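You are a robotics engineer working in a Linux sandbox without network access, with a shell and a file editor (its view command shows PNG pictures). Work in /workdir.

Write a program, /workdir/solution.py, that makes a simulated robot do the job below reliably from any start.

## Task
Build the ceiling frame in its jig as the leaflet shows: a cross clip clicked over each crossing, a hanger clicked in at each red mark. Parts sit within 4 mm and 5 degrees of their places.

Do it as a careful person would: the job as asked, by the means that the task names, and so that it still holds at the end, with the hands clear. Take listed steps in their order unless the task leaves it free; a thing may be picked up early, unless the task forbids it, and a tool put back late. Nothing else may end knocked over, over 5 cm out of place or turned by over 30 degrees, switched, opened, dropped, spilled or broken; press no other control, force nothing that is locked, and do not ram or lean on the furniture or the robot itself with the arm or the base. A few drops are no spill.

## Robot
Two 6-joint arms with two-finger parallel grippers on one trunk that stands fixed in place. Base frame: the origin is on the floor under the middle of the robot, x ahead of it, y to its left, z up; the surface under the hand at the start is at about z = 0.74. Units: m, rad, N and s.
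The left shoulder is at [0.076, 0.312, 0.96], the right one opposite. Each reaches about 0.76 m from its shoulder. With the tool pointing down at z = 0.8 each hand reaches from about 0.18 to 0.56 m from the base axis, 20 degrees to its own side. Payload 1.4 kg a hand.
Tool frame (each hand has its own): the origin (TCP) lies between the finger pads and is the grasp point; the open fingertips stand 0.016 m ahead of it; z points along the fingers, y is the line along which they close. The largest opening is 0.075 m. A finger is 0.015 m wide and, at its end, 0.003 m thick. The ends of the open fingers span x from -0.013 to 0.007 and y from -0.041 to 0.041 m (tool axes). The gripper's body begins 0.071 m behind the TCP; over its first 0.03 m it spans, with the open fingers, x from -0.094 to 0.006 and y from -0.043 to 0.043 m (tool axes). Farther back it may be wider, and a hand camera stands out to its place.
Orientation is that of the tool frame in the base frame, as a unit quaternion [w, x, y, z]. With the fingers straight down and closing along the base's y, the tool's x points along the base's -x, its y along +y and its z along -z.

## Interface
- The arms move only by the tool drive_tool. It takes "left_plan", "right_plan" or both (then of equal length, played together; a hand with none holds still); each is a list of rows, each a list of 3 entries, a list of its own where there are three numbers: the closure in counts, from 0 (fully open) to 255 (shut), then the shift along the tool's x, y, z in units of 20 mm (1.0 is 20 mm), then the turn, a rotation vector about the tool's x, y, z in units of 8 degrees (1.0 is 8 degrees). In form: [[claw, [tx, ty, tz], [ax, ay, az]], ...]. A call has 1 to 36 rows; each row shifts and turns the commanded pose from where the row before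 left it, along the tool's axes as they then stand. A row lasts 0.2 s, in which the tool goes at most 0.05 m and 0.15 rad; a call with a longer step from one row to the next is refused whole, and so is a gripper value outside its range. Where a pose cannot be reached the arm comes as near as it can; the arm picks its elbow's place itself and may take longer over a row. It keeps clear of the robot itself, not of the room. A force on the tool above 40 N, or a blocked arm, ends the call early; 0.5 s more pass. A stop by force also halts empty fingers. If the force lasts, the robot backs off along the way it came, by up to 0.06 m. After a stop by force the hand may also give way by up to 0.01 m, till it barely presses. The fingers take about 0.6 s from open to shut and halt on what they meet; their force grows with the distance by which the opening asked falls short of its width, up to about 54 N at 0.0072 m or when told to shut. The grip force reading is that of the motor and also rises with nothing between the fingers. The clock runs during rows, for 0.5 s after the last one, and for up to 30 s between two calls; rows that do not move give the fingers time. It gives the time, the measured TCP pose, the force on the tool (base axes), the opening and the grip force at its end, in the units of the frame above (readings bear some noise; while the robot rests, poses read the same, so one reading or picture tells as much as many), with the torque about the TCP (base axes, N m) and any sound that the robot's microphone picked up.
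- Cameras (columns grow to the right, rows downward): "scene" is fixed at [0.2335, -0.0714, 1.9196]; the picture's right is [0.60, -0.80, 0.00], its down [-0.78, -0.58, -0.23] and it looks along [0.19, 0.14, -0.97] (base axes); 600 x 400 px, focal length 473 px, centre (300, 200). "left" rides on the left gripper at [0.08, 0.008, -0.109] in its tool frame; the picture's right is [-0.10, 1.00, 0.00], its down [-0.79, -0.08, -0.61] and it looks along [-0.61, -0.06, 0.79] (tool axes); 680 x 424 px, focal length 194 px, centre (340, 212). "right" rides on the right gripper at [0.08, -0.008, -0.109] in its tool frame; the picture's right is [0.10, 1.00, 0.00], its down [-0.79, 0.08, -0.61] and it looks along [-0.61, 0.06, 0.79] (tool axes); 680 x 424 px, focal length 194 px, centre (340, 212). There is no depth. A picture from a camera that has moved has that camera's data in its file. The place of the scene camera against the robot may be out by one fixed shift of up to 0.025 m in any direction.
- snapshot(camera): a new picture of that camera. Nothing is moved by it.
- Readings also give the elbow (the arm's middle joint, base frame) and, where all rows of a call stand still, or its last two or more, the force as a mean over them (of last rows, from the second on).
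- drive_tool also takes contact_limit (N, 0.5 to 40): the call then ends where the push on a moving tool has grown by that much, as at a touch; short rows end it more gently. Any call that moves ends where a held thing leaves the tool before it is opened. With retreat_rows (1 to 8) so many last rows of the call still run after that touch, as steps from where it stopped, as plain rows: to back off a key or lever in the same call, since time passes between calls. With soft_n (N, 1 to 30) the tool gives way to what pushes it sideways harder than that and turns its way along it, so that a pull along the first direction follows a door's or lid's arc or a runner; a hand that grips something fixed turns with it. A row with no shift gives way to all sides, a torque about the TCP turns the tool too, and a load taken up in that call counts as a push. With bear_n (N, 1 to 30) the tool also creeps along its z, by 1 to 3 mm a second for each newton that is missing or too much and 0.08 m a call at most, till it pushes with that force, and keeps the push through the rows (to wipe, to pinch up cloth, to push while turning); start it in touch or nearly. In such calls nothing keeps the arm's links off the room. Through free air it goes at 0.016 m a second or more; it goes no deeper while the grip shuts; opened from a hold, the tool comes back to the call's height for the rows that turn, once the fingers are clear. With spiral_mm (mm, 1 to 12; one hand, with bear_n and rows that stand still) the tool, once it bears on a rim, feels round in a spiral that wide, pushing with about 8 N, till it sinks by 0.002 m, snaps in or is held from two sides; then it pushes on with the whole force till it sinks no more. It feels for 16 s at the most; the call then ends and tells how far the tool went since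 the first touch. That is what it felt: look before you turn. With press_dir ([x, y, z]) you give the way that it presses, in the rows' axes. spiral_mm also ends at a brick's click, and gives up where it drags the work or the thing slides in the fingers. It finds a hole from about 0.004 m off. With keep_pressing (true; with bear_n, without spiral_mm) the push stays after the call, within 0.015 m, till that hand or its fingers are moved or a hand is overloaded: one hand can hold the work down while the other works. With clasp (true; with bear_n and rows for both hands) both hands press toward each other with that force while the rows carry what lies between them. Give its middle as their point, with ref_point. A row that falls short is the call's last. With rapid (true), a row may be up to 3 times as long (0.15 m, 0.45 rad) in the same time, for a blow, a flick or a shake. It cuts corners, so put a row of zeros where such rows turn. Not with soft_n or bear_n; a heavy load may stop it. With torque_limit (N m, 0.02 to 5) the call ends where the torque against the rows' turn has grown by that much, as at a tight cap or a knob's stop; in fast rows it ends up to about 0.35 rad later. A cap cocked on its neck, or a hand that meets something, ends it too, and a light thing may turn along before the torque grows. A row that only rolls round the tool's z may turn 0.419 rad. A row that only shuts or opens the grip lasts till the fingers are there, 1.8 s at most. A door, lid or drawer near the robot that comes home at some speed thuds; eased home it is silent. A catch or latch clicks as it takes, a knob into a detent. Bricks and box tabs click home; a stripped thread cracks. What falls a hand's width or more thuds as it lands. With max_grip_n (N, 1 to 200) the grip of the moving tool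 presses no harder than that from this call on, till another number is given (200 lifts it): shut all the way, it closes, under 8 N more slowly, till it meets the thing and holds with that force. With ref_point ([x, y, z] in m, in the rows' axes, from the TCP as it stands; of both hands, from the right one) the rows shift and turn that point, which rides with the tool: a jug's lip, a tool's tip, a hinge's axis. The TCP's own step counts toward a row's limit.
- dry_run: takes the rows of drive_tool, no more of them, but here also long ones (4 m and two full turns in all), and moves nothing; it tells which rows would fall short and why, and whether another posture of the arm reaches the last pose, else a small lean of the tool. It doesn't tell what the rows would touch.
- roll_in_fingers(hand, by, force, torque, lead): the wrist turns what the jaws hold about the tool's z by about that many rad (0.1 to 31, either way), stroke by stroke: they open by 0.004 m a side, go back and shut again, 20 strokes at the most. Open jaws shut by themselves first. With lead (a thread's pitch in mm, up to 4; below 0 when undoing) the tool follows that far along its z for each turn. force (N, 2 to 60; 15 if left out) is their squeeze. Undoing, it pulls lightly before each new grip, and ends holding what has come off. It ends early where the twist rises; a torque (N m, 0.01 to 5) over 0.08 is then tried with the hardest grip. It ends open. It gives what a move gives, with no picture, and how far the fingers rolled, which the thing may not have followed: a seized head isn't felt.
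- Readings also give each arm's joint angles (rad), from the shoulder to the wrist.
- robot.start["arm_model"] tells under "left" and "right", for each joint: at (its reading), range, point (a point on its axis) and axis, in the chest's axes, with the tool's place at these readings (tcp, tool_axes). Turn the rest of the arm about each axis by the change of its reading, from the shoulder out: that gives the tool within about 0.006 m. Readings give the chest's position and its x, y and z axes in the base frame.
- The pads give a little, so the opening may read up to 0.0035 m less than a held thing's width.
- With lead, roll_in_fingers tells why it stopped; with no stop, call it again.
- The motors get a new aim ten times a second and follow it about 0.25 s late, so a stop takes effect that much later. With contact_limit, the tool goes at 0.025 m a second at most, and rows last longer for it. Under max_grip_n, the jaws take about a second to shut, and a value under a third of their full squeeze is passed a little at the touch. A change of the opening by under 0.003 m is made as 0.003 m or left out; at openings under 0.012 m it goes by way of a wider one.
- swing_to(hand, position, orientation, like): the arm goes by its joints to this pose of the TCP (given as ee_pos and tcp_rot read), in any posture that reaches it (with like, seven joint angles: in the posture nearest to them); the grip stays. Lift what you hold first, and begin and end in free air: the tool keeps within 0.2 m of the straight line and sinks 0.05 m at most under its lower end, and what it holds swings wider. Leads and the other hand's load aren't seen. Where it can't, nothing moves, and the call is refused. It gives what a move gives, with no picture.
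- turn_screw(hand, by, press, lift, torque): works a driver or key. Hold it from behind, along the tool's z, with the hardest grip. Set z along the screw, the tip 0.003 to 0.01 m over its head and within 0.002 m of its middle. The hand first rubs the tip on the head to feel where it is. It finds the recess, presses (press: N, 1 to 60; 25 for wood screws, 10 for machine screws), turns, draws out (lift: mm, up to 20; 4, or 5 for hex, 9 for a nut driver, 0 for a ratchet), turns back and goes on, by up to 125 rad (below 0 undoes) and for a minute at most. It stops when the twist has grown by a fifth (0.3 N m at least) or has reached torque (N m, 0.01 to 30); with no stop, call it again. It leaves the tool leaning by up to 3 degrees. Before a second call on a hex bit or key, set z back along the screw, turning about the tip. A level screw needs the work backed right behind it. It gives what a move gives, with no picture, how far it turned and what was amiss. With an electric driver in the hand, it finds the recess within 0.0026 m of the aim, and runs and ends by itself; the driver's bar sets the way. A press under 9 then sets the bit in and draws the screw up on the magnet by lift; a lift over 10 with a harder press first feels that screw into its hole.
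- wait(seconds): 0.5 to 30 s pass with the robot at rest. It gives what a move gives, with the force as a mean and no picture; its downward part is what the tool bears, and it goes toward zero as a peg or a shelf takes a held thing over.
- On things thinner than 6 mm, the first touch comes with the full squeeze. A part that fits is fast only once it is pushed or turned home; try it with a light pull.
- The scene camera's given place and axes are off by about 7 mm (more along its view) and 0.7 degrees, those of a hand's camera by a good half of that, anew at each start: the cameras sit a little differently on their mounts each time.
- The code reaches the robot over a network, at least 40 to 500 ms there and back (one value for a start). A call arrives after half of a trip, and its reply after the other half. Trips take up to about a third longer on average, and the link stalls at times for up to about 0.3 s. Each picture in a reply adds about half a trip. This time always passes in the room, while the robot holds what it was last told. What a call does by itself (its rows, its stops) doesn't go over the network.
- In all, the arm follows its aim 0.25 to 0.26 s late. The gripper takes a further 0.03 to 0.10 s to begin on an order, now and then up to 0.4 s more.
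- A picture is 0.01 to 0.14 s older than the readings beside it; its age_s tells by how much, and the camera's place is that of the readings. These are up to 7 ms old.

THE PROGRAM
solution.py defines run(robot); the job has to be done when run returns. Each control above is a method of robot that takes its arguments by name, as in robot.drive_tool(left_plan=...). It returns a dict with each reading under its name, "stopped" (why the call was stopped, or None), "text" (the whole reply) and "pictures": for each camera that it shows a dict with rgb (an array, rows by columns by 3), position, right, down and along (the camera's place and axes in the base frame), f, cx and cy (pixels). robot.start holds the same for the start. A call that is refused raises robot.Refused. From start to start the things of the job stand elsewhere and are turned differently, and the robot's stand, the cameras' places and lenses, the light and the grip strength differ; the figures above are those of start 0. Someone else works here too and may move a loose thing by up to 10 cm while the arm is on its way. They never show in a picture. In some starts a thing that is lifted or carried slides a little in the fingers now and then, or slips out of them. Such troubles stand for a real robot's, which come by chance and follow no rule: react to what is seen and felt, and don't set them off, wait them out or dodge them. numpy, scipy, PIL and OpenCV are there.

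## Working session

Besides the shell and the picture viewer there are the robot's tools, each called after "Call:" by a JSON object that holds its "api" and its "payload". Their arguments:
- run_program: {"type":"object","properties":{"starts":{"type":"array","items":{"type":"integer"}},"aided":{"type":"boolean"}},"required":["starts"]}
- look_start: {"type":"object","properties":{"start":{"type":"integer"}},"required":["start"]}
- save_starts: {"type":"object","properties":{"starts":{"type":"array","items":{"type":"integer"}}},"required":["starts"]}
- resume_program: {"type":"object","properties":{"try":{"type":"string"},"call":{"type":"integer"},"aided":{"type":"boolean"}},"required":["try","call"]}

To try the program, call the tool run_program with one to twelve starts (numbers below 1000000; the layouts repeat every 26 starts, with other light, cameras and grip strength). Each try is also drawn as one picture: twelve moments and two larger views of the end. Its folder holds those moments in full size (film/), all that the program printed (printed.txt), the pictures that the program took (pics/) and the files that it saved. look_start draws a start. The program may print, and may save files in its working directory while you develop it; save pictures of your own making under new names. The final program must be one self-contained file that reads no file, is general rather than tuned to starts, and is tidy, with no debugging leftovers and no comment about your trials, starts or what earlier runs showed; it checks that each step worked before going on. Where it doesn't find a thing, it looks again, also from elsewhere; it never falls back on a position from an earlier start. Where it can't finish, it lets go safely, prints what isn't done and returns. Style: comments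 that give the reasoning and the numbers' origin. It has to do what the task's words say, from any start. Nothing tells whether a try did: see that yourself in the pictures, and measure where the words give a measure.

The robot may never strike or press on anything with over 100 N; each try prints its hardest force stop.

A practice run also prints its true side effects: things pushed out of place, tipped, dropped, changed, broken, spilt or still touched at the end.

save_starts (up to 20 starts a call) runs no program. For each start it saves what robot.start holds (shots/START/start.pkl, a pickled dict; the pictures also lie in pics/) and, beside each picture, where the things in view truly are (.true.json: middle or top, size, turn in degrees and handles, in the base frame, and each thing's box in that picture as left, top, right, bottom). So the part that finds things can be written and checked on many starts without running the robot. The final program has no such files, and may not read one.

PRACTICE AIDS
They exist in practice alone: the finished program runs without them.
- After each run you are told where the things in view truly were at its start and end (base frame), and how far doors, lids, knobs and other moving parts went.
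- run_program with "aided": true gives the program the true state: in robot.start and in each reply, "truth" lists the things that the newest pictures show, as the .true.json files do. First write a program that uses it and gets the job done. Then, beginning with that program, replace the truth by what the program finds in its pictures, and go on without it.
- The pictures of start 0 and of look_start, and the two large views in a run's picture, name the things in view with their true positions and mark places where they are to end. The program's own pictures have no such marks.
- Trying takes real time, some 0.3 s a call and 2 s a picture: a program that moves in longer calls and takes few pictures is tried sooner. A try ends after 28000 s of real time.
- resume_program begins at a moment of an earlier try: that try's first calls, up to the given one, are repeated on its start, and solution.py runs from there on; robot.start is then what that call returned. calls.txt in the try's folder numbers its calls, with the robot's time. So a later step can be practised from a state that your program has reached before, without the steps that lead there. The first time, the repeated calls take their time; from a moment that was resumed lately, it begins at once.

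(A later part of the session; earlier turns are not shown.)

View /workdir/runs/003_start1/pics/000_scene.png

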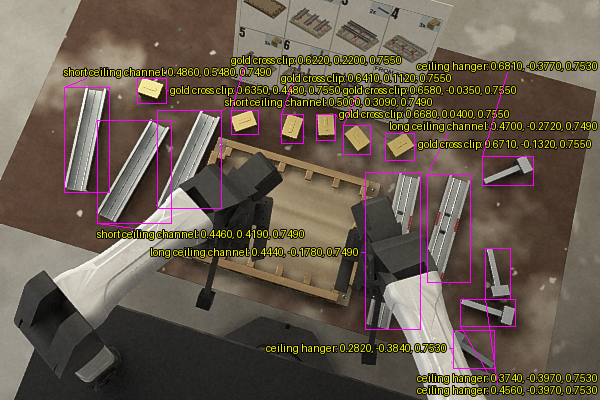

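```bash
cd /workdir; python3 -c "
import json,pickle,numpy as np
for i in range(26):
    s=pickle.load(open(f'shots/{i}/start.pkl','rb'))
    T={}
    for c in ['scene','left','right']:
        for t in json.load(open(f'shots/{i}/pics/000_{c}.true.json'))['things']:
            T[(t['name'],tuple(t['centre']))]=t
    p=s['pictures']
    print(i,'cam',p['scene']['position'],p['scene']['f'],p['left']['f'],p['right']['f'],'chest',s['chest position'], 'L',s['left_ee_pos'][:2],'R',s['right_ee_pos'][:2], len(T))
    for n in ['short','long','gold','ceiling']:
        print('   ',n,' '.join('(%.2f %.2f %.3f %d%s)'%(*t['centre'],t['yaw'],'' if t['tilt']==0 else ' t%d'%t['tilt']) for t in T.values() if t['name'].startswith(n)))
    o=[t for t in T.values() if not any(t['name'].startswith(n) for n in ['short','long','gold','ceiling'])]
    if o: print(o)
"
```

```text
0 cam [ 0.2335 -0.0714  1.9196] 472.8 194.0 194.0 chest [-0.0001, 0.0001, 0.9598] L [0.2495, 0.478] R [0.3112, -0.1224] 15
    short (0.41 0.36 0.749 2) (0.55 0.46 0.749 4) (0.40 0.57 0.749 -23)
    long (0.45 -0.12 0.749 172) (0.44 -0.22 0.749 -5)
    gold (0.61 0.37 0.755 -84) (0.64 0.27 0.755 -32) (0.64 0.16 0.755 19) (0.63 0.09 0.755 16) (0.64 -0.01 0.755 3) (0.73 -0.08 0.755 -179)
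    ceiling (0.36 -0.32 0.753 -167 t96) (0.41 -0.42 0.753 -138 t96) (0.47 -0.39 0.753 80 t96) (0.72 -0.26 0.753 28 t96)
1 cam [ 0.2237 -0.0198  1.9059] 527.1 194.0 194.0 chest [-0.0, 0.0, 0.96] L [0.3104, 0.1238] R [0.3091, -0.1265] 15
    short (0.50 0.31 0.749 176) (0.45 0.42 0.749 171) (0.49 0.55 0.749 -169)
    long (0.44 -0.18 0.749 2) (0.47 -0.27 0.749 -3)
    gold (0.64 0.45 0.755 87) (0.62 0.22 0.755 -53) (0.64 0.11 0.755 -2) (0.67 0.04 0.755 20) (0.66 -0.04 0.755 -127) (0.67 -0.13 0.755 -41)
    ceiling (0.28 -0.38 0.753 -106 t96) (0.37 -0.40 0.753 88 t96) (0.46 -0.40 0.753 22 t96) (0.68 -0.38 0.753 129 t96)
2 cam [0.2349 0.2342 1.9495] 375.5 194.0 194.0 chest [-0.0001, -0.0, 0.96] L [0.2987, 0.1496] R [0.2772, -0.4408] 15
    short (0.41 0.39 0.749 -1) (0.45 0.46 0.749 0) (0.42 0.63 0.749 -69)
    long (0.45 -0.11 0.749 1) (0.45 -0.20 0.749 -2)
    gold (0.65 0.38 0.755 11) (0.67 0.27 0.755 -2) (0.67 0.16 0.755 167) (0.63 0.07 0.755 98) (0.65 -0.01 0.755 79) (0.70 -0.14 0.755 -53)
    ceiling (0.35 -0.31 0.753 149 t96) (0.46 -0.35 0.753 -147 t96) (0.50 -0.28 0.753 10 t96) (0.64 -0.33 0.753 -100 t96)
3 cam [-0.5394 -0.9623  2.0891] 549.5 194.0 194.0 chest [0.0001, 0.0001, 0.96] L [0.2618, 0.4608] R [0.2614, -0.4643] 15
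    short (0.38 0.35 0.749 3) (0.33 0.44 0.749 178) (0.32 0.59 0.749 165)
    long (0.36 -0.17 0.749 -1) (0.44 -0.25 0.749 176)
    gold (0.60 0.41 0.755 171) (0.54 0.23 0.755 2) (0.52 0.17 0.755 -18) (0.52 0.03 0.755 -93) (0.53 -0.06 0.755 0) (0.54 -0.12 0.755 5)
    ceiling (0.29 -0.35 0.753 -138 t96) (0.27 -0.46 0.753 -52 t96) (0.37 -0.44 0.753 97 t96) (0.59 -0.38 0.753 141 t96)
4 cam [ 0.1474 -0.1473  1.8944] 455.0 194.0 194.0 chest [0.0001, 0.0001, 0.9602] L [0.2696, 0.4532] R [0.3409, -0.1977] 15
    short (0.40 0.28 0.749 -3) (0.38 0.35 0.749 -1) (0.41 0.49 0.749 145)
    long (0.43 -0.23 0.749 0) (0.43 -0.30 0.749 3)
    gold (0.65 0.29 0.755 172) (0.58 0.29 0.755 91) (0.60 0.08 0.755 -11) (0.60 -0.01 0.755 -12) (0.56 -0.10 0.755 57) (0.58 -0.17 0.755 5)
    ceiling (0.29 -0.48 0.753 164 t96) (0.33 -0.38 0.753 -2 t96) (0.46 -0.50 0.753 29 t96) (0.46 -0.40 0.753 -30 t96)
5 cam [ 0.1932 -0.1616  1.8637] 483.4 194.0 194.0 chest [-0.0, 0.0001, 0.96] L [0.2738, 0.4418] R [0.2916, -0.1616] 15
    short (0.43 0.27 0.749 -4) (0.46 0.35 0.749 0) (0.51 0.51 0.749 -174)
    long (0.52 -0.22 0.749 2) (0.49 -0.32 0.749 -179)
    gold (0.63 0.29 0.755 -18) (0.63 0.17 0.755 154) (0.66 0.08 0.755 163) (0.65 -0.02 0.755 15) (0.68 -0.11 0.755 -96) (0.61 -0.13 0.755 114)
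    ceiling (0.34 -0.47 0.753 76 t96) (0.39 -0.43 0.753 -119 t96) (0.52 -0.40 0.753 -14 t96) (0.59 -0.48 0.753 178 t96)
6 cam [0.2307 0.9212 1.5877] 389.6 194.0 194.0 chest [0.0001, 0.0, 0.9601] L [0.2497, 0.4824] R [0.2739, -0.4445] 15
    short (0.43 0.39 0.749 2) (0.44 0.46 0.749 -1) (0.60 0.62 0.749 116)
    long (0.49 -0.13 0.749 -3) (0.44 -0.21 0.749 3)
    gold (0.67 0.34 0.755 -114) (0.62 0.24 0.755 -87) (0.67 0.18 0.755 3) (0.64 0.09 0.755 53) (0.67 -0.02 0.755 10) (0.59 -0.05 0.755 -100)
    ceiling (0.31 -0.31 0.753 -150 t96) (0.32 -0.38 0.753 -99 t96) (0.45 -0.36 0.753 76 t96) (0.55 -0.33 0.753 159 t96)
7 cam [ 0.1001 -0.0605  1.8929] 549.5 194.0 194.0 chest [0.0002, -0.0, 0.9601] L [0.2162, 0.5096] R [0.2946, -0.4066] 15
    short (0.38 0.43 0.749 1) (0.39 0.51 0.749 5) (0.38 0.66 0.749 -41)
    long (0.41 -0.06 0.749 3) (0.39 -0.15 0.749 1)
    gold (0.57 0.43 0.755 -144) (0.60 0.36 0.755 -85) (0.61 0.28 0.755 21) (0.60 0.21 0.755 -164) (0.60 0.11 0.755 39) (0.64 -0.14 0.755 -62)
    ceiling (0.32 -0.32 0.753 -99 t96) (0.38 -0.27 0.753 88 t96) (0.45 -0.25 0.753 82 t96) (0.58 -0.25 0.753 -16 t96)
8 cam [0.1117 0.1858 1.8403] 493.2 194.0 194.0 chest [0.0001, -0.0002, 0.9599] L [0.3186, 0.2334] R [0.2837, -0.4332] 15
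    short (0.40 0.39 0.749 0) (0.41 0.48 0.749 -6) (0.49 0.59 0.749 -177)
    long (0.45 -0.11 0.749 -2) (0.54 -0.21 0.749 -2)
    gold (0.62 0.41 0.755 135) (0.65 0.30 0.755 52) (0.68 0.22 0.755 160) (0.67 0.13 0.755 112) (0.65 0.04 0.755 -66) (0.67 -0.07 0.755 134)
    ceiling (0.35 -0.37 0.753 -8 t96) (0.50 -0.31 0.792 -115) (0.44 -0.33 0.753 89 t96) (0.56 -0.36 0.753 -95 t96)
9 cam [ 0.1595 -0.2104  1.8654] 385.5 194.0 194.0 chest [0.0001, -0.0001, 0.9601] L [0.335, 0.2104] R [0.3057, -0.1326] 16
    short (0.30 0.34 0.749 -1) (0.30 0.40 0.749 1) (0.36 0.53 0.749 -11)
    long (0.37 -0.19 0.749 0) (0.36 -0.26 0.749 0)
    gold (0.64 0.33 0.755 -119) (0.53 0.31 0.755 -169) (0.53 0.14 0.755 24) (0.55 0.07 0.755 -179) (0.55 0.01 0.755 -125) (0.57 -0.10 0.755 13)
    ceiling (0.28 -0.46 0.753 -16 t96) (0.30 -0.36 0.753 -104 t96) (0.39 -0.36 0.753 -151 t96) (0.53 -0.36 0.753 -52 t96)
[{'name': 'leaflet', 'centre': [0.72, 0.047, 0.873], 'size': [0.42, 0.193, 0.265], 'yaw': -90.0, 'tilt': 0, 'foot_top_z': [0.74, 1.005], 'box': [312, 247, 491, 406]}]
10 cam [0.239  0.1075 1.9501] 512.2 194.0 194.0 chest [0.0001, 0.0002, 0.96] L [0.3331, 0.2118] R [0.2769, -0.4418] 15
    short (0.42 0.38 0.749 2) (0.46 0.49 0.749 4) (0.45 0.64 0.749 38)
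    long (0.46 -0.12 0.749 2) (0.44 -0.21 0.749 3)
    gold (0.61 0.40 0.755 53) (0.63 0.25 0.755 164) (0.62 0.17 0.755 0) (0.66 0.04 0.755 172) (0.66 -0.03 0.755 44) (0.79 -0.10 0.755 -103)
    ceiling (0.32 -0.33 0.753 162 t96) (0.47 -0.31 0.753 -18 t96) (0.57 -0.35 0.753 131 t96) (0.66 -0.28 0.792 -117)
11 cam [0.2628 0.2218 1.8826] 453.8 194.0 194.0 chest [0.0002, 0.0001, 0.96] L [0.2749, 0.4424] R [0.2473, -0.4829] 15
    short (0.45 0.26 0.749 1) (0.52 0.35 0.749 3) (0.51 0.49 0.749 -24)
    long (0.47 -0.23 0.749 -1) (0.45 -0.30 0.749 0)
    gold (0.69 0.29 0.755 135) (0.65 0.20 0.755 -44) (0.67 0.01 0.755 -81) (0.62 0.09 0.755 -98) (0.67 -0.11 0.755 169) (0.63 -0.17 0.755 -3)
    ceiling (0.34 -0.38 0.753 -17 t96) (0.40 -0.44 0.753 154 t96) (0.50 -0.43 0.753 -119 t96) (0.64 -0.42 0.753 36 t96)
12 cam [ 1.000e-04 -3.464e-01  2.191e+00] 549.5 194.0 194.0 chest [0.0, 0.0001, 0.96] L [0.2796, 0.4352] R [0.2953, -0.1561] 15
    short (0.38 0.28 0.749 1) (0.56 0.45 0.749 -131) (0.33 0.47 0.749 106)
    long (0.44 -0.22 0.749 0) (0.43 -0.29 0.749 1)
    gold (0.61 0.28 0.755 52) (0.58 0.15 0.755 7) (0.56 0.08 0.755 -137) (0.59 -0.02 0.755 108) (0.59 -0.10 0.755 25) (0.62 -0.17 0.755 -1)
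    ceiling (0.26 -0.40 0.753 -113 t96) (0.40 -0.49 0.753 -99 t96) (0.44 -0.41 0.753 -83 t96) (0.55 -0.43 0.753 -92 t96)
13 cam [ 0.057  -0.8301  1.9655] 522.2 194.0 194.0 chest [-0.0001, -0.0001, 0.96] L [0.2859, 0.4267] R [0.2333, -0.4953] 15
    short (0.39 0.23 0.749 -6) (0.35 0.35 0.749 7) (0.49 0.49 0.749 -168)
    long (0.42 -0.29 0.749 0) (0.42 -0.37 0.749 3)
    gold (0.64 0.29 0.755 -141) (0.57 0.19 0.755 -51) (0.58 0.02 0.755 -141) (0.57 -0.05 0.755 12) (0.60 -0.13 0.755 24) (0.60 -0.21 0.755 -10)
    ceiling (0.29 -0.46 0.753 -167 t96) (0.41 -0.44 0.792 -90) (0.39 -0.57 0.753 -176 t96) (0.68 -0.39 0.753 99 t96)
14 cam [0.1904 0.0407 1.9016] 527.0 194.0 194.0 chest [-0.0001, -0.0001, 0.9599] L [0.2771, 0.4423] R [0.2455, -0.4815] 15
    short (0.39 0.27 0.749 0) (0.56 0.37 0.749 4) (0.44 0.49 0.749 7)
    long (0.41 -0.21 0.749 -2) (0.39 -0.29 0.749 3)
    gold (0.56 0.27 0.755 76) (0.60 0.15 0.755 -21) (0.58 0.08 0.755 1) (0.61 -0.01 0.755 -60) (0.60 -0.13 0.755 -73) (0.67 -0.22 0.755 25)
    ceiling (0.32 -0.49 0.753 -90 t96) (0.28 -0.37 0.753 167 t96) (0.57 -0.43 0.753 -37 t96) (0.41 -0.52 0.753 39 t96)
15 cam [-0.3263  0.7096  1.8347] 549.5 194.0 194.0 chest [0.0001, 0.0, 0.9599] L [0.2806, 0.4368] R [0.346, -0.1893] 15
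    short (0.35 0.27 0.749 3) (0.42 0.38 0.749 -4) (0.49 0.47 0.749 -176)
    long (0.37 -0.23 0.749 -1) (0.46 -0.33 0.749 -4)
    gold (0.54 0.26 0.755 -56) (0.53 0.18 0.755 10) (0.53 0.13 0.755 -2) (0.52 -0.02 0.755 -3) (0.51 -0.10 0.755 -15) (0.58 -0.17 0.755 -5)
    ceiling (0.21 -0.44 0.753 131 t96) (0.32 -0.44 0.753 32 t96) (0.39 -0.49 0.753 -121 t96) (0.52 -0.49 0.753 -132 t96)
16 cam [ 0.2253 -0.125   1.8989] 446.9 194.0 194.0 chest [-0.0001, -0.0001, 0.96] L [0.247, 0.4797] R [0.3123, -0.1156] 15
    short (0.45 0.37 0.749 4) (0.49 0.49 0.749 -5) (0.47 0.58 0.749 -7)
    long (0.47 -0.13 0.749 -1) (0.56 -0.27 0.749 178)
    gold (0.65 0.38 0.755 -94) (0.64 0.26 0.755 -6) (0.67 0.18 0.755 61) (0.67 0.09 0.755 -29) (0.63 0.01 0.755 -96) (0.64 -0.06 0.755 -17)
    ceiling (0.30 -0.26 0.753 -1 t96) (0.33 -0.37 0.753 -140 t96) (0.45 -0.39 0.753 73 t96) (0.64 -0.41 0.753 141 t96)
17 cam [0.174  0.1044 1.9461] 489.6 194.0 194.0 chest [-0.0001, 0.0, 0.9602] L [0.2267, 0.5] R [0.2902, -0.4199] 15
    short (0.43 0.42 0.749 5) (0.46 0.53 0.749 -1) (0.43 0.67 0.749 -135)
    long (0.40 -0.08 0.749 4) (0.41 -0.16 0.749 1)
    gold (0.64 0.44 0.755 166) (0.59 0.33 0.755 -162) (0.57 0.23 0.755 102) (0.60 0.16 0.755 -30) (0.63 0.07 0.755 94) (0.64 -0.07 0.755 78)
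    ceiling (0.26 -0.29 0.753 113 t96) (0.39 -0.35 0.753 -173 t96) (0.39 -0.26 0.753 -136 t96) (0.52 -0.26 0.753 -16 t96)
18 cam [ 0.14   -0.0472  1.9334] 547.8 194.0 194.0 chest [-0.0, 0.0003, 0.9599] L [0.268, 0.4543] R [0.302, -0.1422] 15
    short (0.31 0.33 0.749 3) (0.34 0.40 0.749 -1) (0.34 0.55 0.749 -50)
    long (0.37 -0.19 0.749 0) (0.36 -0.26 0.749 1)
    gold (0.64 0.34 0.755 -171) (0.52 0.20 0.755 -112) (0.54 0.11 0.755 -147) (0.56 0.04 0.755 5) (0.55 -0.03 0.755 -32) (0.54 -0.11 0.755 -41)
    ceiling (0.23 -0.36 0.753 -4 t96) (0.38 -0.45 0.753 92 t96) (0.33 -0.34 0.792 -69) (0.48 -0.37 0.753 -88 t96)
19 cam [0.1092 0.3542 1.8862] 386.1 194.0 194.0 chest [-0.0, -0.0002, 0.9601] L [0.2982, 0.1502] R [0.3087, -0.1337] 15
    short (0.41 0.33 0.749 1) (0.34 0.41 0.749 -1) (0.36 0.57 0.749 -143)
    long (0.41 -0.17 0.749 -1) (0.41 -0.43 0.749 3)
    gold (0.58 0.40 0.755 -86) (0.58 0.20 0.755 -28) (0.60 0.12 0.755 10) (0.58 0.05 0.755 75) (0.60 -0.03 0.755 27) (0.61 -0.10 0.755 -6)
    ceiling (0.24 -0.28 0.753 135 t96) (0.36 -0.34 0.753 -162 t96) (0.46 -0.27 0.753 -80 t96) (0.63 -0.26 0.792 -117)
20 cam [-0.0937 -1.4953  1.8226] 549.5 194.0 194.0 chest [0.0, -0.0, 0.96] L [0.2849, 0.4256] R [0.3143, -0.2346] 15
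    short (0.42 0.21 0.749 4) (0.45 0.35 0.749 2) (0.43 0.49 0.749 -149)
    long (0.47 -0.28 0.749 -1) (0.44 -0.34 0.749 0)
    gold (0.59 0.25 0.755 55) (0.65 0.15 0.755 -126) (0.63 0.00 0.755 129) (0.64 -0.08 0.755 -7) (0.64 -0.15 0.755 158) (0.65 -0.23 0.755 1)
    ceiling (0.37 -0.51 0.753 -167 t96) (0.36 -0.42 0.753 -10 t96) (0.50 -0.57 0.753 -88 t96) (0.64 -0.52 0.753 13 t96)
21 cam [0.1802 0.1969 1.9315] 478.0 194.0 194.0 chest [-0.0002, 0.0, 0.96] L [0.299, 0.1484] R [0.2768, -0.4406] 15
    short (0.43 0.37 0.749 -2) (0.45 0.45 0.749 -2) (0.42 0.63 0.749 83)
    long (0.45 -0.12 0.749 -4) (0.47 -0.20 0.749 1)
    gold (0.64 0.32 0.755 -18) (0.67 0.26 0.755 158) (0.67 0.17 0.755 22) (0.67 0.09 0.755 -90) (0.67 -0.04 0.755 124) (0.70 -0.20 0.755 110)
    ceiling (0.38 -0.36 0.753 93 t96) (0.43 -0.28 0.753 -20 t96) (0.55 -0.32 0.753 96 t96) (0.63 -0.30 0.753 45 t96)
22 cam [-0.025   0.3976  2.1871] 549.5 194.0 194.0 chest [0.0, 0.0, 0.96] L [0.3458, 0.1891] R [0.3066, -0.1286] 16
    short (0.32 0.31 0.749 3) (0.31 0.41 0.749 -4) (0.37 0.55 0.749 -159)
    long (0.35 -0.18 0.749 -1) (0.36 -0.26 0.749 1)
    gold (0.54 0.30 0.755 5) (0.53 0.21 0.755 -140) (0.56 0.12 0.755 -100) (0.53 0.04 0.755 3) (0.54 -0.07 0.755 -8) (0.53 -0.12 0.755 3)
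    ceiling (0.23 -0.34 0.753 179 t96) (0.33 -0.34 0.792 -94) (0.42 -0.43 0.753 -84 t96) (0.41 -0.34 0.753 -44 t96)
[{'name': 'leaflet', 'centre': [0.708, 0.042, 0.873], 'size': [0.42, 0.193, 0.265], 'yaw': -87.0, 'tilt': 0, 'foot_top_z': [0.74, 1.005], 'box': [312, 252, 517, 407]}]
23 cam [0.1812 0.6831 1.7397] 381.0 194.0 194.0 chest [0.0003, -0.0001, 0.96] L [0.2649, 0.4571] R [0.3104, -0.1203] 15
    short (0.36 0.32 0.749 1) (0.57 0.40 0.749 -178) (0.35 0.54 0.749 90)
    long (0.39 -0.18 0.749 0) (0.42 -0.28 0.749 1)
    gold (0.59 0.27 0.755 -175) (0.58 0.19 0.755 102) (0.59 0.12 0.755 -173) (0.60 0.04 0.755 30) (0.59 -0.08 0.755 -9) (0.61 -0.18 0.755 102)
    ceiling (0.27 -0.42 0.753 -135 t96) (0.34 -0.41 0.753 -110 t96) (0.42 -0.39 0.753 -85 t96) (0.52 -0.46 0.753 -98 t96)
24 cam [0.1444 0.2188 1.9422] 409.4 194.0 194.0 chest [0.0, 0.0001, 0.9601] L [0.2563, 0.0912] R [0.3285, -0.2186] 15
    short (0.34 0.28 0.749 -1) (0.29 0.39 0.749 7) (0.33 0.56 0.749 -151)
    long (0.39 -0.23 0.749 0) (0.38 -0.30 0.749 -1)
    gold (0.53 0.25 0.755 -106) (0.51 0.15 0.755 134) (0.54 0.06 0.755 78) (0.54 -0.01 0.755 7) (0.57 -0.12 0.755 -179) (0.62 -0.28 0.755 45)
    ceiling (0.28 -0.50 0.753 -38 t96) (0.38 -0.39 0.753 -154 t96) (0.42 -0.49 0.753 96 t96) (0.53 -0.44 0.753 88 t96)
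25 cam [ 0.1433 -0.1513  1.8713] 446.2 194.0 194.0 chest [0.0001, -0.0, 0.9601] L [0.2615, 0.466] R [0.3059, -0.1322] 15
    short (0.40 0.32 0.749 2) (0.36 0.41 0.749 -6) (0.48 0.53 0.749 -169)
    long (0.39 -0.18 0.749 -1) (0.41 -0.26 0.749 1)
    gold (0.63 0.39 0.755 112) (0.57 0.20 0.755 -53) (0.58 0.12 0.755 8) (0.57 0.02 0.755 -103) (0.61 -0.06 0.755 -112) (0.61 -0.13 0.755 10)
    ceiling (0.32 -0.47 0.753 -143 t96) (0.34 -0.35 0.753 -35 t96) (0.44 -0.41 0.753 117 t96) (0.56 -0.38 0.753 -110 t96)
```

```bash
mkdir -p /workdir/dev; cd /workdir; cat > dev/xlib.py <<'EOF'
import numpy as np, pickle, math
from scipy.spatial.transform import Rotation as Rot
np.set_printoptions(precision=4, suppress=True, linewidth=160)
def q2R(q): return Rot.from_quat([q[1],q[2],q[3],q[0]]).as_matrix()
def R2q(R):
    x,y,z,w=Rot.from_matrix(R).as_quat(); return [float(w),float(x),float(y),float(z)]
def rz(a): return Rot.from_rotvec([0,0,a]).as_matrix()
def ry(a): return Rot.from_rotvec([0,a,0]).as_matrix()
def rx(a): return Rot.from_rotvec([a,0,0]).as_matrix()
DOWN=np.diag([-1.,1,-1])
def tool(yaw=0,pitch=0,roll=0):
    return rz(math.radians(yaw))@ry(-math.radians(pitch))@rx(math.radians(roll))@DOWN
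class X:
    def __init__(s,robot):
        s.r=robot; s.last=robot.start; s.log=[]
        s.cmd={h:s.pose(h) for h in('left','right')}
        s.claw={'left':0,'right':0}
    def pose(s,h): return np.array(s.last[h+'_ee_pos']),q2R(s.last[h+'_tcp_rot'])
    def rows(s,h,p,R,step=0.03,ang=0.12,frm=None):
        p0,R0=frm or s.cmd[h]
        rv=Rot.from_matrix(R0.T@R).as_rotvec()
        n=max(1,int(np.ceil(max(np.linalg.norm(p-p0)/step,np.linalg.norm(rv)/ang))))
        rows=[];Rc=R0
        for i in range(n):
            rows.append([s.claw[h],(Rc.T@(p-p0)/n/0.02).tolist(),(rv/n/math.radians(8)).tolist()])
            Rc=Rc@Rot.from_rotvec(rv/n).as_matrix()
        return rows
    def go(s,h,p,R=None,step=0.03,ang=0.12,**kw):
        p=np.array(p,float); R=s.cmd[h][1] if R is None else R
        rows=s.rows(h,p,R,step,ang)
        while rows:
            s.last=s.r.drive_tool(**{h+'_plan':rows[:36]},**kw); rows=rows[36:]
        s.cmd[h]=(p,R); s.report(h)
        return s.last
    def report(s,h):
        pm,Rm=s.pose(h); p,R=s.cmd[h]
        print(h,'t',s.last['t'],'cmd',p,'err mm',(pm-p)*1000,'deg',np.degrees(Rot.from_matrix(Rm@R.T).as_rotvec()),'F',s.last[h+'_force'],'q',s.last[h+'_joint angles'],'op',s.last[h+'_opening'],s.last['stopped'],list(s.last.get('pictures',{})))
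    def grip(s,h,c,**kw):
        s.claw[h]=c
        s.last=s.r.drive_tool(**{h+'_plan':[[c,[0,0,0],[0,0,0]]]},**kw); s.report(h)
    def snap(s,c,tag=''):
        o=s.r.snapshot(camera=c); s.log.append((tag,c,o,dict(s.last,pictures=None))); return o
    def save(s,name='log.pkl'): pickle.dump(s.log,open(name,'wb'))
EOF
cat > solution.py <<'EOF'
import sys,os; sys.path.insert(0,'/workdir/dev')
from xlib import *
def run(robot):
    print(os.getcwd(), [a for a in dir(robot) if not a.startswith('_')])
    x=X(robot)
    o=x.go('right',[0.35,-0.1,0.97],tool())
    print(o['text']); print(o.keys())
    x.go('right',[0.35,-0.1,0.97],tool())
    x.go('right',[0.35,-0.1,0.97],tool())
    x.go('right',[0.55,0.1,1.0],tool(10,50))
    o=x.snap('right','leaf'); print(o['text'],o.keys())
    x.go('right',[0.66,0.02,0.92],tool(0,55)); x.snap('right','leaf')
    x.go('right',[0.62,0.17,0.92],tool(10,55)); x.snap('right','leaf')
    x.go('right',[0.68,0.05,1.02],tool(0,55)); x.snap('right','leaf')
    x.go('right',[0.64,0.17,1.02],tool(10,55)); x.snap('right','leaf')
    x.go('right',[0.45,0.12,0.9],tool(0,0)); x.snap('right','jig')
    x.go('right',[0.42,-0.1,0.82],tool(0,0)); x.snap('right','long')
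    x.go('right',[0.44,-0.27,0.82],tool(0,0)); x.snap('right','hang')
    x.save()
EOF
```

```text
(no output)
```

Call:
{"api": "run_program", "payload": {"starts": [7], "aided": true}}

```text
start 7: the program ran to its end; ended at 20 s after 19 calls; force stops 0; side effects: cf hanger1 is still touched; cf long2 is still touched; picture: runs/004_start7/film.png
truly, at the start (base frame, m): short ceiling channel middle [0.384, 0.431, 0.749], turned 1.0 degrees; short ceiling channel middle [0.391, 0.508, 0.749], turned 5.0 degrees; short ceiling channel middle [0.377, 0.662, 0.749], turned -41.0 degrees; long ceiling channel middle [0.414, -0.061, 0.749], turned 3.0 degrees; long ceiling channel middle [0.392, -0.15, 0.749], turned 1.0 degrees; gold cross clip middle [0.568, 0.435, 0.755], turned -144.0 degrees; gold cross clip middle [0.601, 0.36, 0.755], turned -85.0 degrees; gold cross clip middle [0.615, 0.282, 0.755], turned 21.0 degrees; gold cross clip middle [0.598, 0.212, 0.755], turned -164.0 degrees; gold cross clip middle [0.605, 0.107, 0.755], turned 39.0 degrees; gold cross clip middle [0.643, -0.137, 0.755], turned -62.0 degrees; ceiling hanger middle [0.316, -0.315, 0.753], turned -99.0 degrees; ceiling hanger middle [0.378, -0.274, 0.753], turned 88.0 degrees; ceiling hanger middle [0.452, -0.252, 0.753], turned 82.0 degrees; ceiling hanger middle [0.585, -0.25, 0.753], turned -16.0 degrees
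truly, at the end (base frame, m): short ceiling channel middle [0.384, 0.431, 0.749], turned 1.0 degrees; short ceiling channel middle [0.391, 0.508, 0.749], turned 5.0 degrees; short ceiling channel middle [0.377, 0.662, 0.749], turned -41.0 degrees; long ceiling channel middle [0.414, -0.061, 0.749], turned 3.0 degrees; long ceiling channel middle [0.38, -0.316, 0.749], turned 34.0 degrees; gold cross clip middle [0.568, 0.435, 0.755], turned -144.0 degrees; gold cross clip middle [0.601, 0.36, 0.755], turned -85.0 degrees; gold cross clip middle [0.615, 0.282, 0.755], turned 21.0 degrees; gold cross clip middle [0.598, 0.212, 0.755], turned -164.0 degrees; gold cross clip middle [0.605, 0.107, 0.755], turned 39.0 degrees; gold cross clip middle [0.643, -0.137, 0.755], turned -62.0 degrees; ceiling hanger middle [0.307, -0.454, 0.747], turned -99.0 degrees; ceiling hanger middle [0.405, -0.343, 0.753], turned 42.0 degrees; ceiling hanger middle [0.46, -0.318, 0.753], turned 52.0 degrees; ceiling hanger middle [0.588, -0.251, 0.753], turned -10.0 degrees
 1.379, 1.564, 0.529]
right_elbow: [0.1779, -0.2309, 1.1971]
right joints allow a turn about the tool's z of: [1.571, -2.618]
chest position: [0.0002, -0.0, 0.9601]
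chest axes: [[1.0, 0.0, 0.0], [0.0, 1.0, 0.0], [0.0, 0.0, 1.0]]
dict_keys(['stopped', 'text', 't', 'left_ee_pos', 'left_tcp_rot', 'left_force', 'left_torque', 'left_opening', 'left_gripper_force', 'left_joint angles', 'left_elbow', 'right_ee_pos', 'right_tcp_rot', 'right_force', 'right_torque', 'right_opening', 'right_gripper_force', 'right_joint angles', 'right_elbow', "right joints allow a turn about the tool's z of", 'chest position', 'chest axes', 'truth', 'pictures'])
right t 3.7 cmd [ 0.35 -0.1   0.97] err mm [ 1.1 -2.4 -0.2] deg [0.4584 0.1146 0.    ] F [-0.1, -0.5, -0.1] q [0.529, 0.457, 0.0, 1.304, 1.379, 1.564, 0.529] op 0.0749 None []
right t 4.6 cmd [ 0.35 -0.1   0.97] err mm [ 1.1 -2.3 -0.2] deg [0.4584 0.1146 0.    ] F [-1.2, 0.5, -0.2] q [0.529, 0.457, 0.0, 1.302, 1.379, 1.564, 0.529] op 0.0749 None []
right t 7.0 cmd [0.55 0.1  1.  ] err mm [-35.2 -36.5  -2.5] deg [-0.0969  8.4456 -1.5816] F [-0.4, -1.6, -0.4] q [0.745, 1.019, 0.0, 0.333, 1.15, 1.943, 0.485] op 0.0749 None []
taken dict_keys(['stopped', 'text', 'taken', 'truth', 'pictures'])
right t 9.0 cmd [0.66 0.02 0.92] err mm [-51.4 -35.8 -19.6] deg [-0.6469  8.9486 -1.2423] F [-3.0, -2.0, -1.1] q [0.56, 0.995, 0.0, 0.817, 0.618, 1.986, 0.419] op 0.0749 None []
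right t 10.5 cmd [0.62 0.17 0.92] err mm [ -30.  -113.3  -17.7] deg [-1.2692  8.5092 -6.2457] F [0.0, -0.2, -0.1] q [0.674, 1.262, 0.0, 0.29, 0.881, 2.0, 0.445] op 0.0749 None []
right t 11.6 cmd [0.68 0.05 1.02] err mm [ -77.6  -21.7 -105.5] deg [-0.6885  8.8431  1.3226] F [-0.3, 0.0, -1.3] q [0.627, 1.23, 0.0, 0.3, 0.906, 1.998, 0.438] op 0.0749 None []
right t 12.6 cmd [0.64 0.17 1.02] err mm [ -39.7 -138.  -103.5] deg [-1.3605  8.7652 -8.3481] F [0.1, 0.8, -0.2] q [0.634, 1.225, 0.0, 0.304, 0.906, 1.998, 0.44] op 0.0749 None []
right t 15.1 cmd [0.45 0.12 0.9 ] err mm [ -61.4 -109.9  -71.5] deg [-1.4922  8.15   -7.8056] F [-0.9, -0.1, 0.7] q [0.66, 1.122, 0.0, 0.745, 1.398, 1.496, 0.792] op 0.0749 None []
right t 17.5 cmd [ 0.42 -0.1   0.82] err mm [-96.8 -92.6 -49.7] deg [ 1.0325  6.9981 -7.9158] F [2.3, 2.3, 3.9] q [0.29, 0.592, 0.0, 1.988, 0.668, 1.513, 0.424] op 0.0749 None []
right t 19.4 cmd [ 0.44 -0.27  0.82] err mm [-128.7  -94.5  -50.1] deg [ 0.9183  8.265  -7.6911] F [-0.4, 1.6, 2.5] q [-0.23, 0.567, 0.0, 2.046, 0.674, 1.578, -0.094] op 0.0749 None []
```

```bash
cd /workdir; ls -R runs/004_start7 | head -60; head -30 runs/004_start7/printed.txt; cat runs/004_start7/calls.txt | cut -c1-400
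```

```text
runs/004_start7:
calls.txt
film
film.png
log.pkl
pics
printed.txt
solution.py

runs/004_start7/film:
00_0s.png
01_0s.png
02_7s.png
03_7s.png
04_7s.png
05_13s.png
06_13s.png
07_19s.png
08_19s.png
09_19s.png
10_20s.png
11_20s.png

runs/004_start7/pics:
000_left.json
000_left.png
000_right.json
000_right.png
000_scene.json
000_scene.png
006_right.json
006_right.png
008_right.json
008_right.png
010_right.json
010_right.png
012_right.json
012_right.png
015_right.json
015_right.png
017_right.json
017_right.png
019_right.json
019_right.png
022_right.json
022_right.png
/workdir/runs/004_start7 ['Refused', 'start']
right t 2.8 cmd [ 0.35 -0.1   0.97] err mm [ 1.  -2.5  0. ] deg [0.4584 0.1146 0.    ] F [-3.2, -1.9, -0.4] q [0.529, 0.456, 0.0, 1.304, 1.379, 1.564, 0.529] op 0.0749 None []
t: 2.8
left_ee_pos: [0.2162, 0.5098, 1.0]
left_tcp_rot: [0.001, -0.001, 1.0, 0.006]
left_force: [-0.6, -0.6, -0.9]
left_torque: [-0.01, -0.01, -0.03]
left_opening: 0.0749
left_gripper_force: 0.0
left_joint angles: [-0.805, 0.061, 0.0, 1.682, 1.388, 1.578, -0.803]
left_elbow: [0.0849, 0.3261, 1.224]
right_ee_pos: [0.351, -0.1025, 0.97]
right_tcp_rot: [-0.001, 0.0, 1.0, 0.004]
right_force: [-3.2, -1.9, -0.4]
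right_torque: [0.01, -0.01, 0.05]
right_opening: 0.0749
right_gripper_force: 0.0
right_joint angles: [0.529, 0.456, 0.0, 1.304, 1.379, 1.564, 0.529]
right_elbow: [0.1779, -0.2309, 1.1971]
right joints allow a turn about the tool's z of: [1.571, -2.618]
chest position: [0.0002, -0.0, 0.9601]
chest axes: [[1.0, 0.0, 0.0], [0.0, 1.0, 0.0], [0.0, 0.0, 1.0]]
dict_keys(['stopped', 'text', 't', 'left_ee_pos', 'left_tcp_rot', 'left_force', 'left_torque', 'left_opening', 'left_gripper_force', 'left_joint angles', 'left_elbow', 'right_ee_pos', 'right_tcp_rot', 'right_force', 'right_torque', 'right_opening', 'right_gripper_force', 'right_joint angles', 'right_elbow', "right joints allow a turn about the tool's z of", 'chest position', 'chest axes', 'truth', 'pictures'])
right t 3.7 cmd [ 0.35 -0.1   0.97] err mm [ 1.1 -2.4 -0.2] deg [0.4584 0.1146 0.    ] F [-0.1, -0.5, -0.1] q [0.529, 0.457, 0.0, 1.304, 1.379, 1.564, 0.529] op 0.0749 None []
right t 4.6 cmd [ 0.35 -0.1   0.97] err mm [ 1.1 -2.3 -0.2] deg [0.4584 0.1146 0.    ] F [-1.2, 0.5, -0.2] q [0.529, 0.457, 0.0, 1.302, 1.379, 1.564, 0.529] op 0.0749 None []
right t 7.0 cmd [0.55 0.1  1.  ] err mm [-35.2 -36.5  -2.5] deg [-0.0969  8.4456 -1.5816] F [-0.4, -1.6, -0.4] q [0.745, 1.019, 0.0, 0.333, 1.15, 1.943, 0.485] op 0.0749 None []
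taken dict_keys(['stopped', 'text', 'taken', 'truth', 'pictures'])
right t 9.0 cmd [0.66 0.02 0.92] err mm [-51.4 -35.8 -19.6] deg [-0.6469  8.9486 -1.2423] F [-3.0, -2.0, -1.1] q [0.56, 0.995, 0.0, 0.817, 0.618, 1.986, 0.419] op 0.0749 None []
right t 10.5 cmd [0.62 0.17 0.92] err mm [ -30.  -113.3  -17.7] deg [-1.2692  8.5092 -6.2457] F [0.0, -0.2, -0.1] q [0.674, 1.262, 0.0, 0.29, 0.881, 2.0, 0.445] op 0.0749 None []
right t 11.6 cmd [0.68 0.05 1.02] err mm [ -77.6  -21.7 -105.5] deg [-0.6885  8.8431  1.3226] F [-0.3, 0.0, -1.3] q [0.627, 1.23, 0.0, 0.3, 0.906, 1.998, 0.438] op 0.0749 None []
1 2.8 s drive_tool
2 3.7 s drive_tool
3 4.6 s drive_tool
4 7.0 s drive_tool
5 7.1 s snapshot
6 9.0 s drive_tool
7 9.1 s snapshot
8 10.5 s drive_tool
9 10.6 s snapshot
10 11.6 s drive_tool
11 11.7 s snapshot
12 12.6 s drive_tool
13 12.7 s snapshot
14 15.1 s drive_tool
15 15.2 s snapshot
16 17.5 s drive_tool
17 17.6 s snapshot
18 19.4 s drive_tool
19 19.5 s snapshot
```

View /workdir/runs/004_start7/film.png

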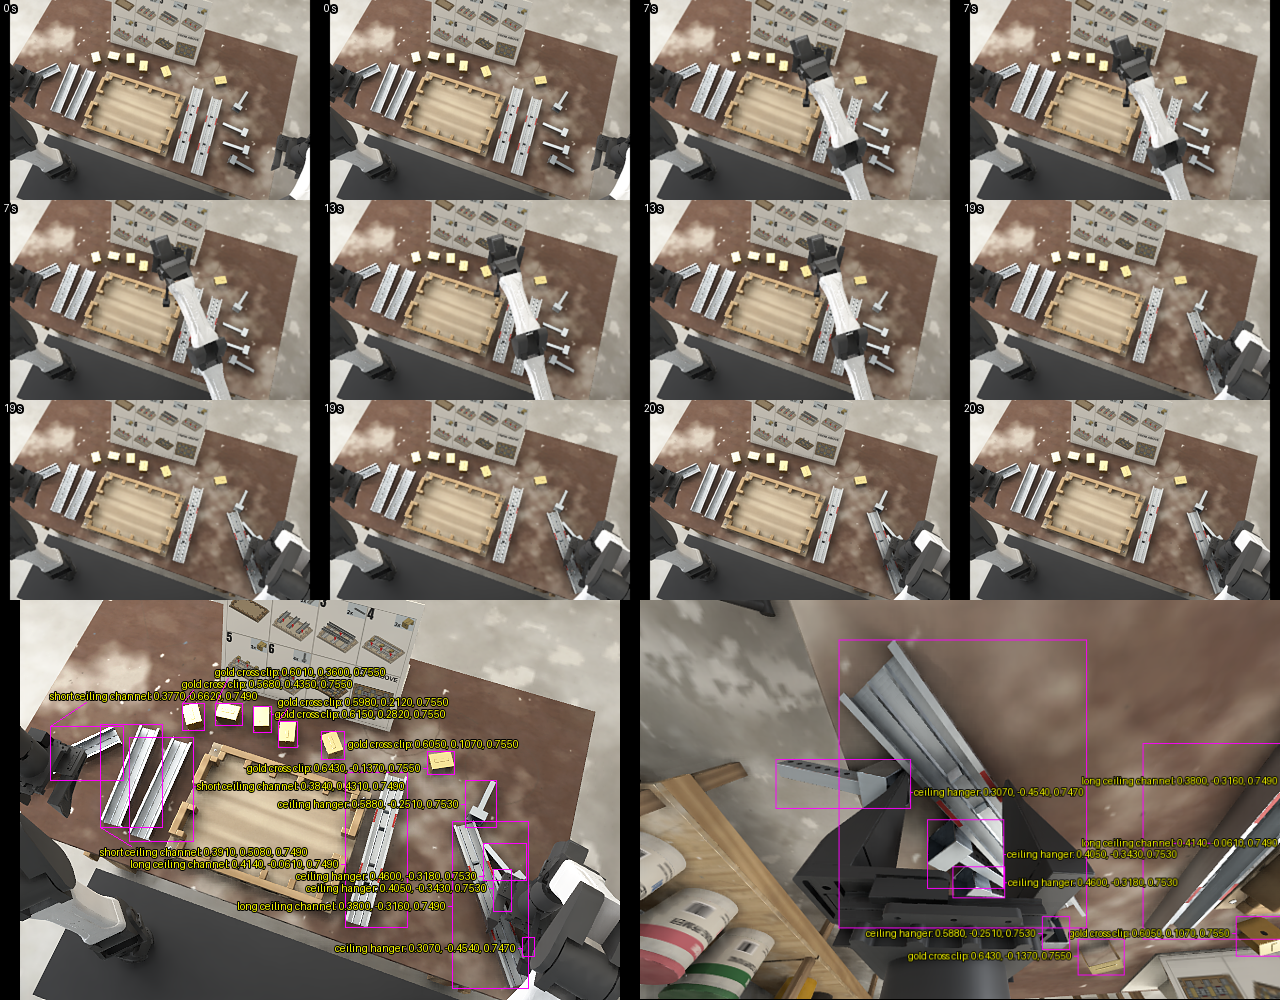

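```bash
cd /workdir; cat >> dev/xlib.py <<'EOF'

J=[0,1,3,4,5,6]
def rod(a,t):
    x,y,z=a; K=np.array([[0,-z,y],[z,0,-x],[-y,x,0]])
    return np.eye(3)+math.sin(t)*K+(1-math.cos(t))*K@K
class Kin:
    def __init__(s,start,h):
        m=start['arm_model'][h]; C=np.array(start['chest axes']).T; c=np.array(start['chest position'])
        s.at=np.array(m['at'])[J]; s.lim=np.array(m['range'])[J]
        s.pt=np.array(m['point'])[J]@C.T+c; s.ax=np.array(m['axis'])[J]@C.T; s.ax/=np.linalg.norm(s.ax,axis=1)[:,None]
        s.p=C@np.array(m['tcp'])+c; s.R=Rot.from_matrix(C@np.array(m['tool_axes']).T).as_matrix()
    def fk(s,q,full=False):
        R=np.eye(3);t=np.zeros(3);P=[];A=[]
        for i in range(6):
            P.append(R@s.pt[i]+t);A.append(R@s.ax[i])
            Ri=rod(s.ax[i],q[i]-s.at[i]); t=t+R@(s.pt[i]-Ri@s.pt[i]); R=R@Ri
        p=R@s.p+t
        if full: return p,R@s.R,np.array(P),np.array(A)
        return p,R@s.R
    def ik(s,p,R,q=None,margin=0.03):
        q=np.array(s.at if q is None else q,float)
        for it in range(60):
            pc,Rc,P,A=s.fk(q,True)
            e=np.r_[p-pc,0.3*Rot.from_matrix(R@Rc.T).as_rotvec()]
            if np.linalg.norm(e)<2e-5: break
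            Jm=np.vstack([np.cross(A,pc-P).T,0.3*A.T])
            dq=Jm.T@np.linalg.solve(Jm@Jm.T+1e-4*np.eye(6),e)
            dq*=min(1,0.4/np.abs(dq).max())
            lo=s.lim[:,0]+margin; lo[2]=max(lo[2],0.33)
            q=np.clip(q+dq,lo,s.lim[:,1]-margin)
        return q,np.linalg.norm(e)
EOF
cat > dev/reach.py <<'EOF'
import sys; sys.path.insert(0,'/workdir/dev')
from xlib import *
s=pickle.load(open('/workdir/shots/7/start.pkl','rb'))
K=Kin(s,'right')
print(K.fk([0.745, 1.019, 0.333, 1.15, 1.943, 0.485])[0], np.array([.55,.1,1])+np.array([-35.2,-36.5,-2.5])/1000)
print(K.fk([-0.23, 0.567,  2.046, 0.674, 1.578, -0.094])[0], np.array([.44,-.27,.82])+np.array([-128.7,-94.5,-50.1])/1000)
for z in [0.755,0.79,0.85,0.9]:
    out=[]
    for pitch in [-30,-15,0,10,20,30,40,50,60,75,90]:
        ok=[]
        for r in np.arange(0.1,0.85,0.01):
            q,e=K.ik(np.array([0.06+r,-0.3,z]),tool(0,pitch),[0,0.6,1.3,1.0,1.57,0])
            if e<1e-3: ok.append(r)
        out.append('%d: %.2f-%.2f'%(pitch,min(ok),max(ok)) if ok else '%d: none'%pitch)
    print(z,out)
p,R,P,A=K.fk(np.array([0,0,np.pi/2,np.pi/2,np.pi/2,0]),True); print(p,R,P,A,sep='\n')
K=Kin(s,'left')
p,R,P,A=K.fk(np.array([0,0,np.pi/2,np.pi/2,np.pi/2,0]),True); print(p,R,P,A,sep='\n')
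EOF
python3 dev/reach.py; python3 -c "
from PIL import Image
a=Image.open('runs/004_start7/pics/008_right.png').rotate(180);b=Image.open('runs/004_start7/pics/010_right.png').rotate(180)
M=Image.new('RGB',(1360,1696));M.paste(a.resize((1360,848),Image.LANCZOS),(0,0));M.paste(b.resize((1360,848),Image.LANCZOS),(0,848));M.save('v/a.png')"
```

```text
[0.5151 0.0636 0.9973] [0.5148 0.0635 0.9975]
[ 0.3113 -0.3641  0.7701] [ 0.3113 -0.3645  0.7699]
0.755 ['-30: 0.10-0.35', '-15: 0.10-0.42', '0: 0.10-0.49', '10: 0.11-0.53', '20: 0.15-0.57', '30: 0.20-0.61', '40: 0.24-0.65', '50: 0.27-0.69', '60: 0.33-0.71', '75: 0.47-0.74', '90: 0.59-0.75']
0.79 ['-30: 0.10-0.34', '-15: 0.10-0.42', '0: 0.10-0.48', '10: 0.10-0.52', '20: 0.12-0.57', '30: 0.18-0.61', '40: 0.23-0.65', '50: 0.27-0.69', '60: 0.30-0.72', '75: 0.44-0.75', '90: 0.58-0.76']
0.85 ['-30: 0.10-0.30', '-15: 0.10-0.39', '0: 0.10-0.47', '10: 0.10-0.51', '20: 0.10-0.56', '30: 0.10-0.60', '40: 0.12-0.64', '50: 0.23-0.68', '60: 0.29-0.71', '75: 0.35-0.75', '90: 0.54-0.77']
0.9 ['-30: 0.10-0.25', '-15: 0.10-0.35', '0: 0.10-0.45', '10: 0.10-0.50', '20: 0.10-0.54', '30: 0.10-0.58', '40: 0.10-0.63', '50: 0.14-0.67', '60: 0.19-0.71', '75: 0.33-0.75', '90: 0.48-0.77']
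[ 0.2813 -0.2999  1.0438]
[[-1.     -0.0004  0.0001]
 [-0.0004  1.     -0.    ]
 [-0.0001 -0.     -1.    ]]
[[ 0.0603 -0.3     0.9192]
 [ 0.0803 -0.2999  0.9601]
 [ 0.0803 -0.3     1.2241]
 [ 0.3253 -0.2998  1.2841]
 [ 0.3648 -0.2999  1.2102]
 [ 0.3254 -0.2999  1.1748]]
[[ 0.      0.      1.    ]
 [-0.0005  1.      0.    ]
 [-0.0005  1.      0.    ]
 [-0.0005  1.      0.    ]
 [-1.     -0.0005 -0.0001]
 [ 0.0001 -0.     -1.    ]]
[0.2811 0.3001 1.0438]
[[-1.     -0.0004  0.0003]
 [-0.0004  1.      0.    ]
 [-0.0003  0.     -1.    ]]
[[0.0601 0.3    0.9192]
 [0.0801 0.3    0.9601]
 [0.08   0.3    1.2241]
 [0.325  0.3001 1.2842]
 [0.3646 0.3002 1.2101]
 [0.3251 0.3001 1.1749]]
[[ 0.      0.     -1.    ]
 [-0.0005  1.      0.    ]
 [-0.0005  1.      0.    ]
 [-0.0005  1.     -0.    ]
 [ 1.      0.0004  0.0003]
 [-0.0002 -0.      1.    ]]
```

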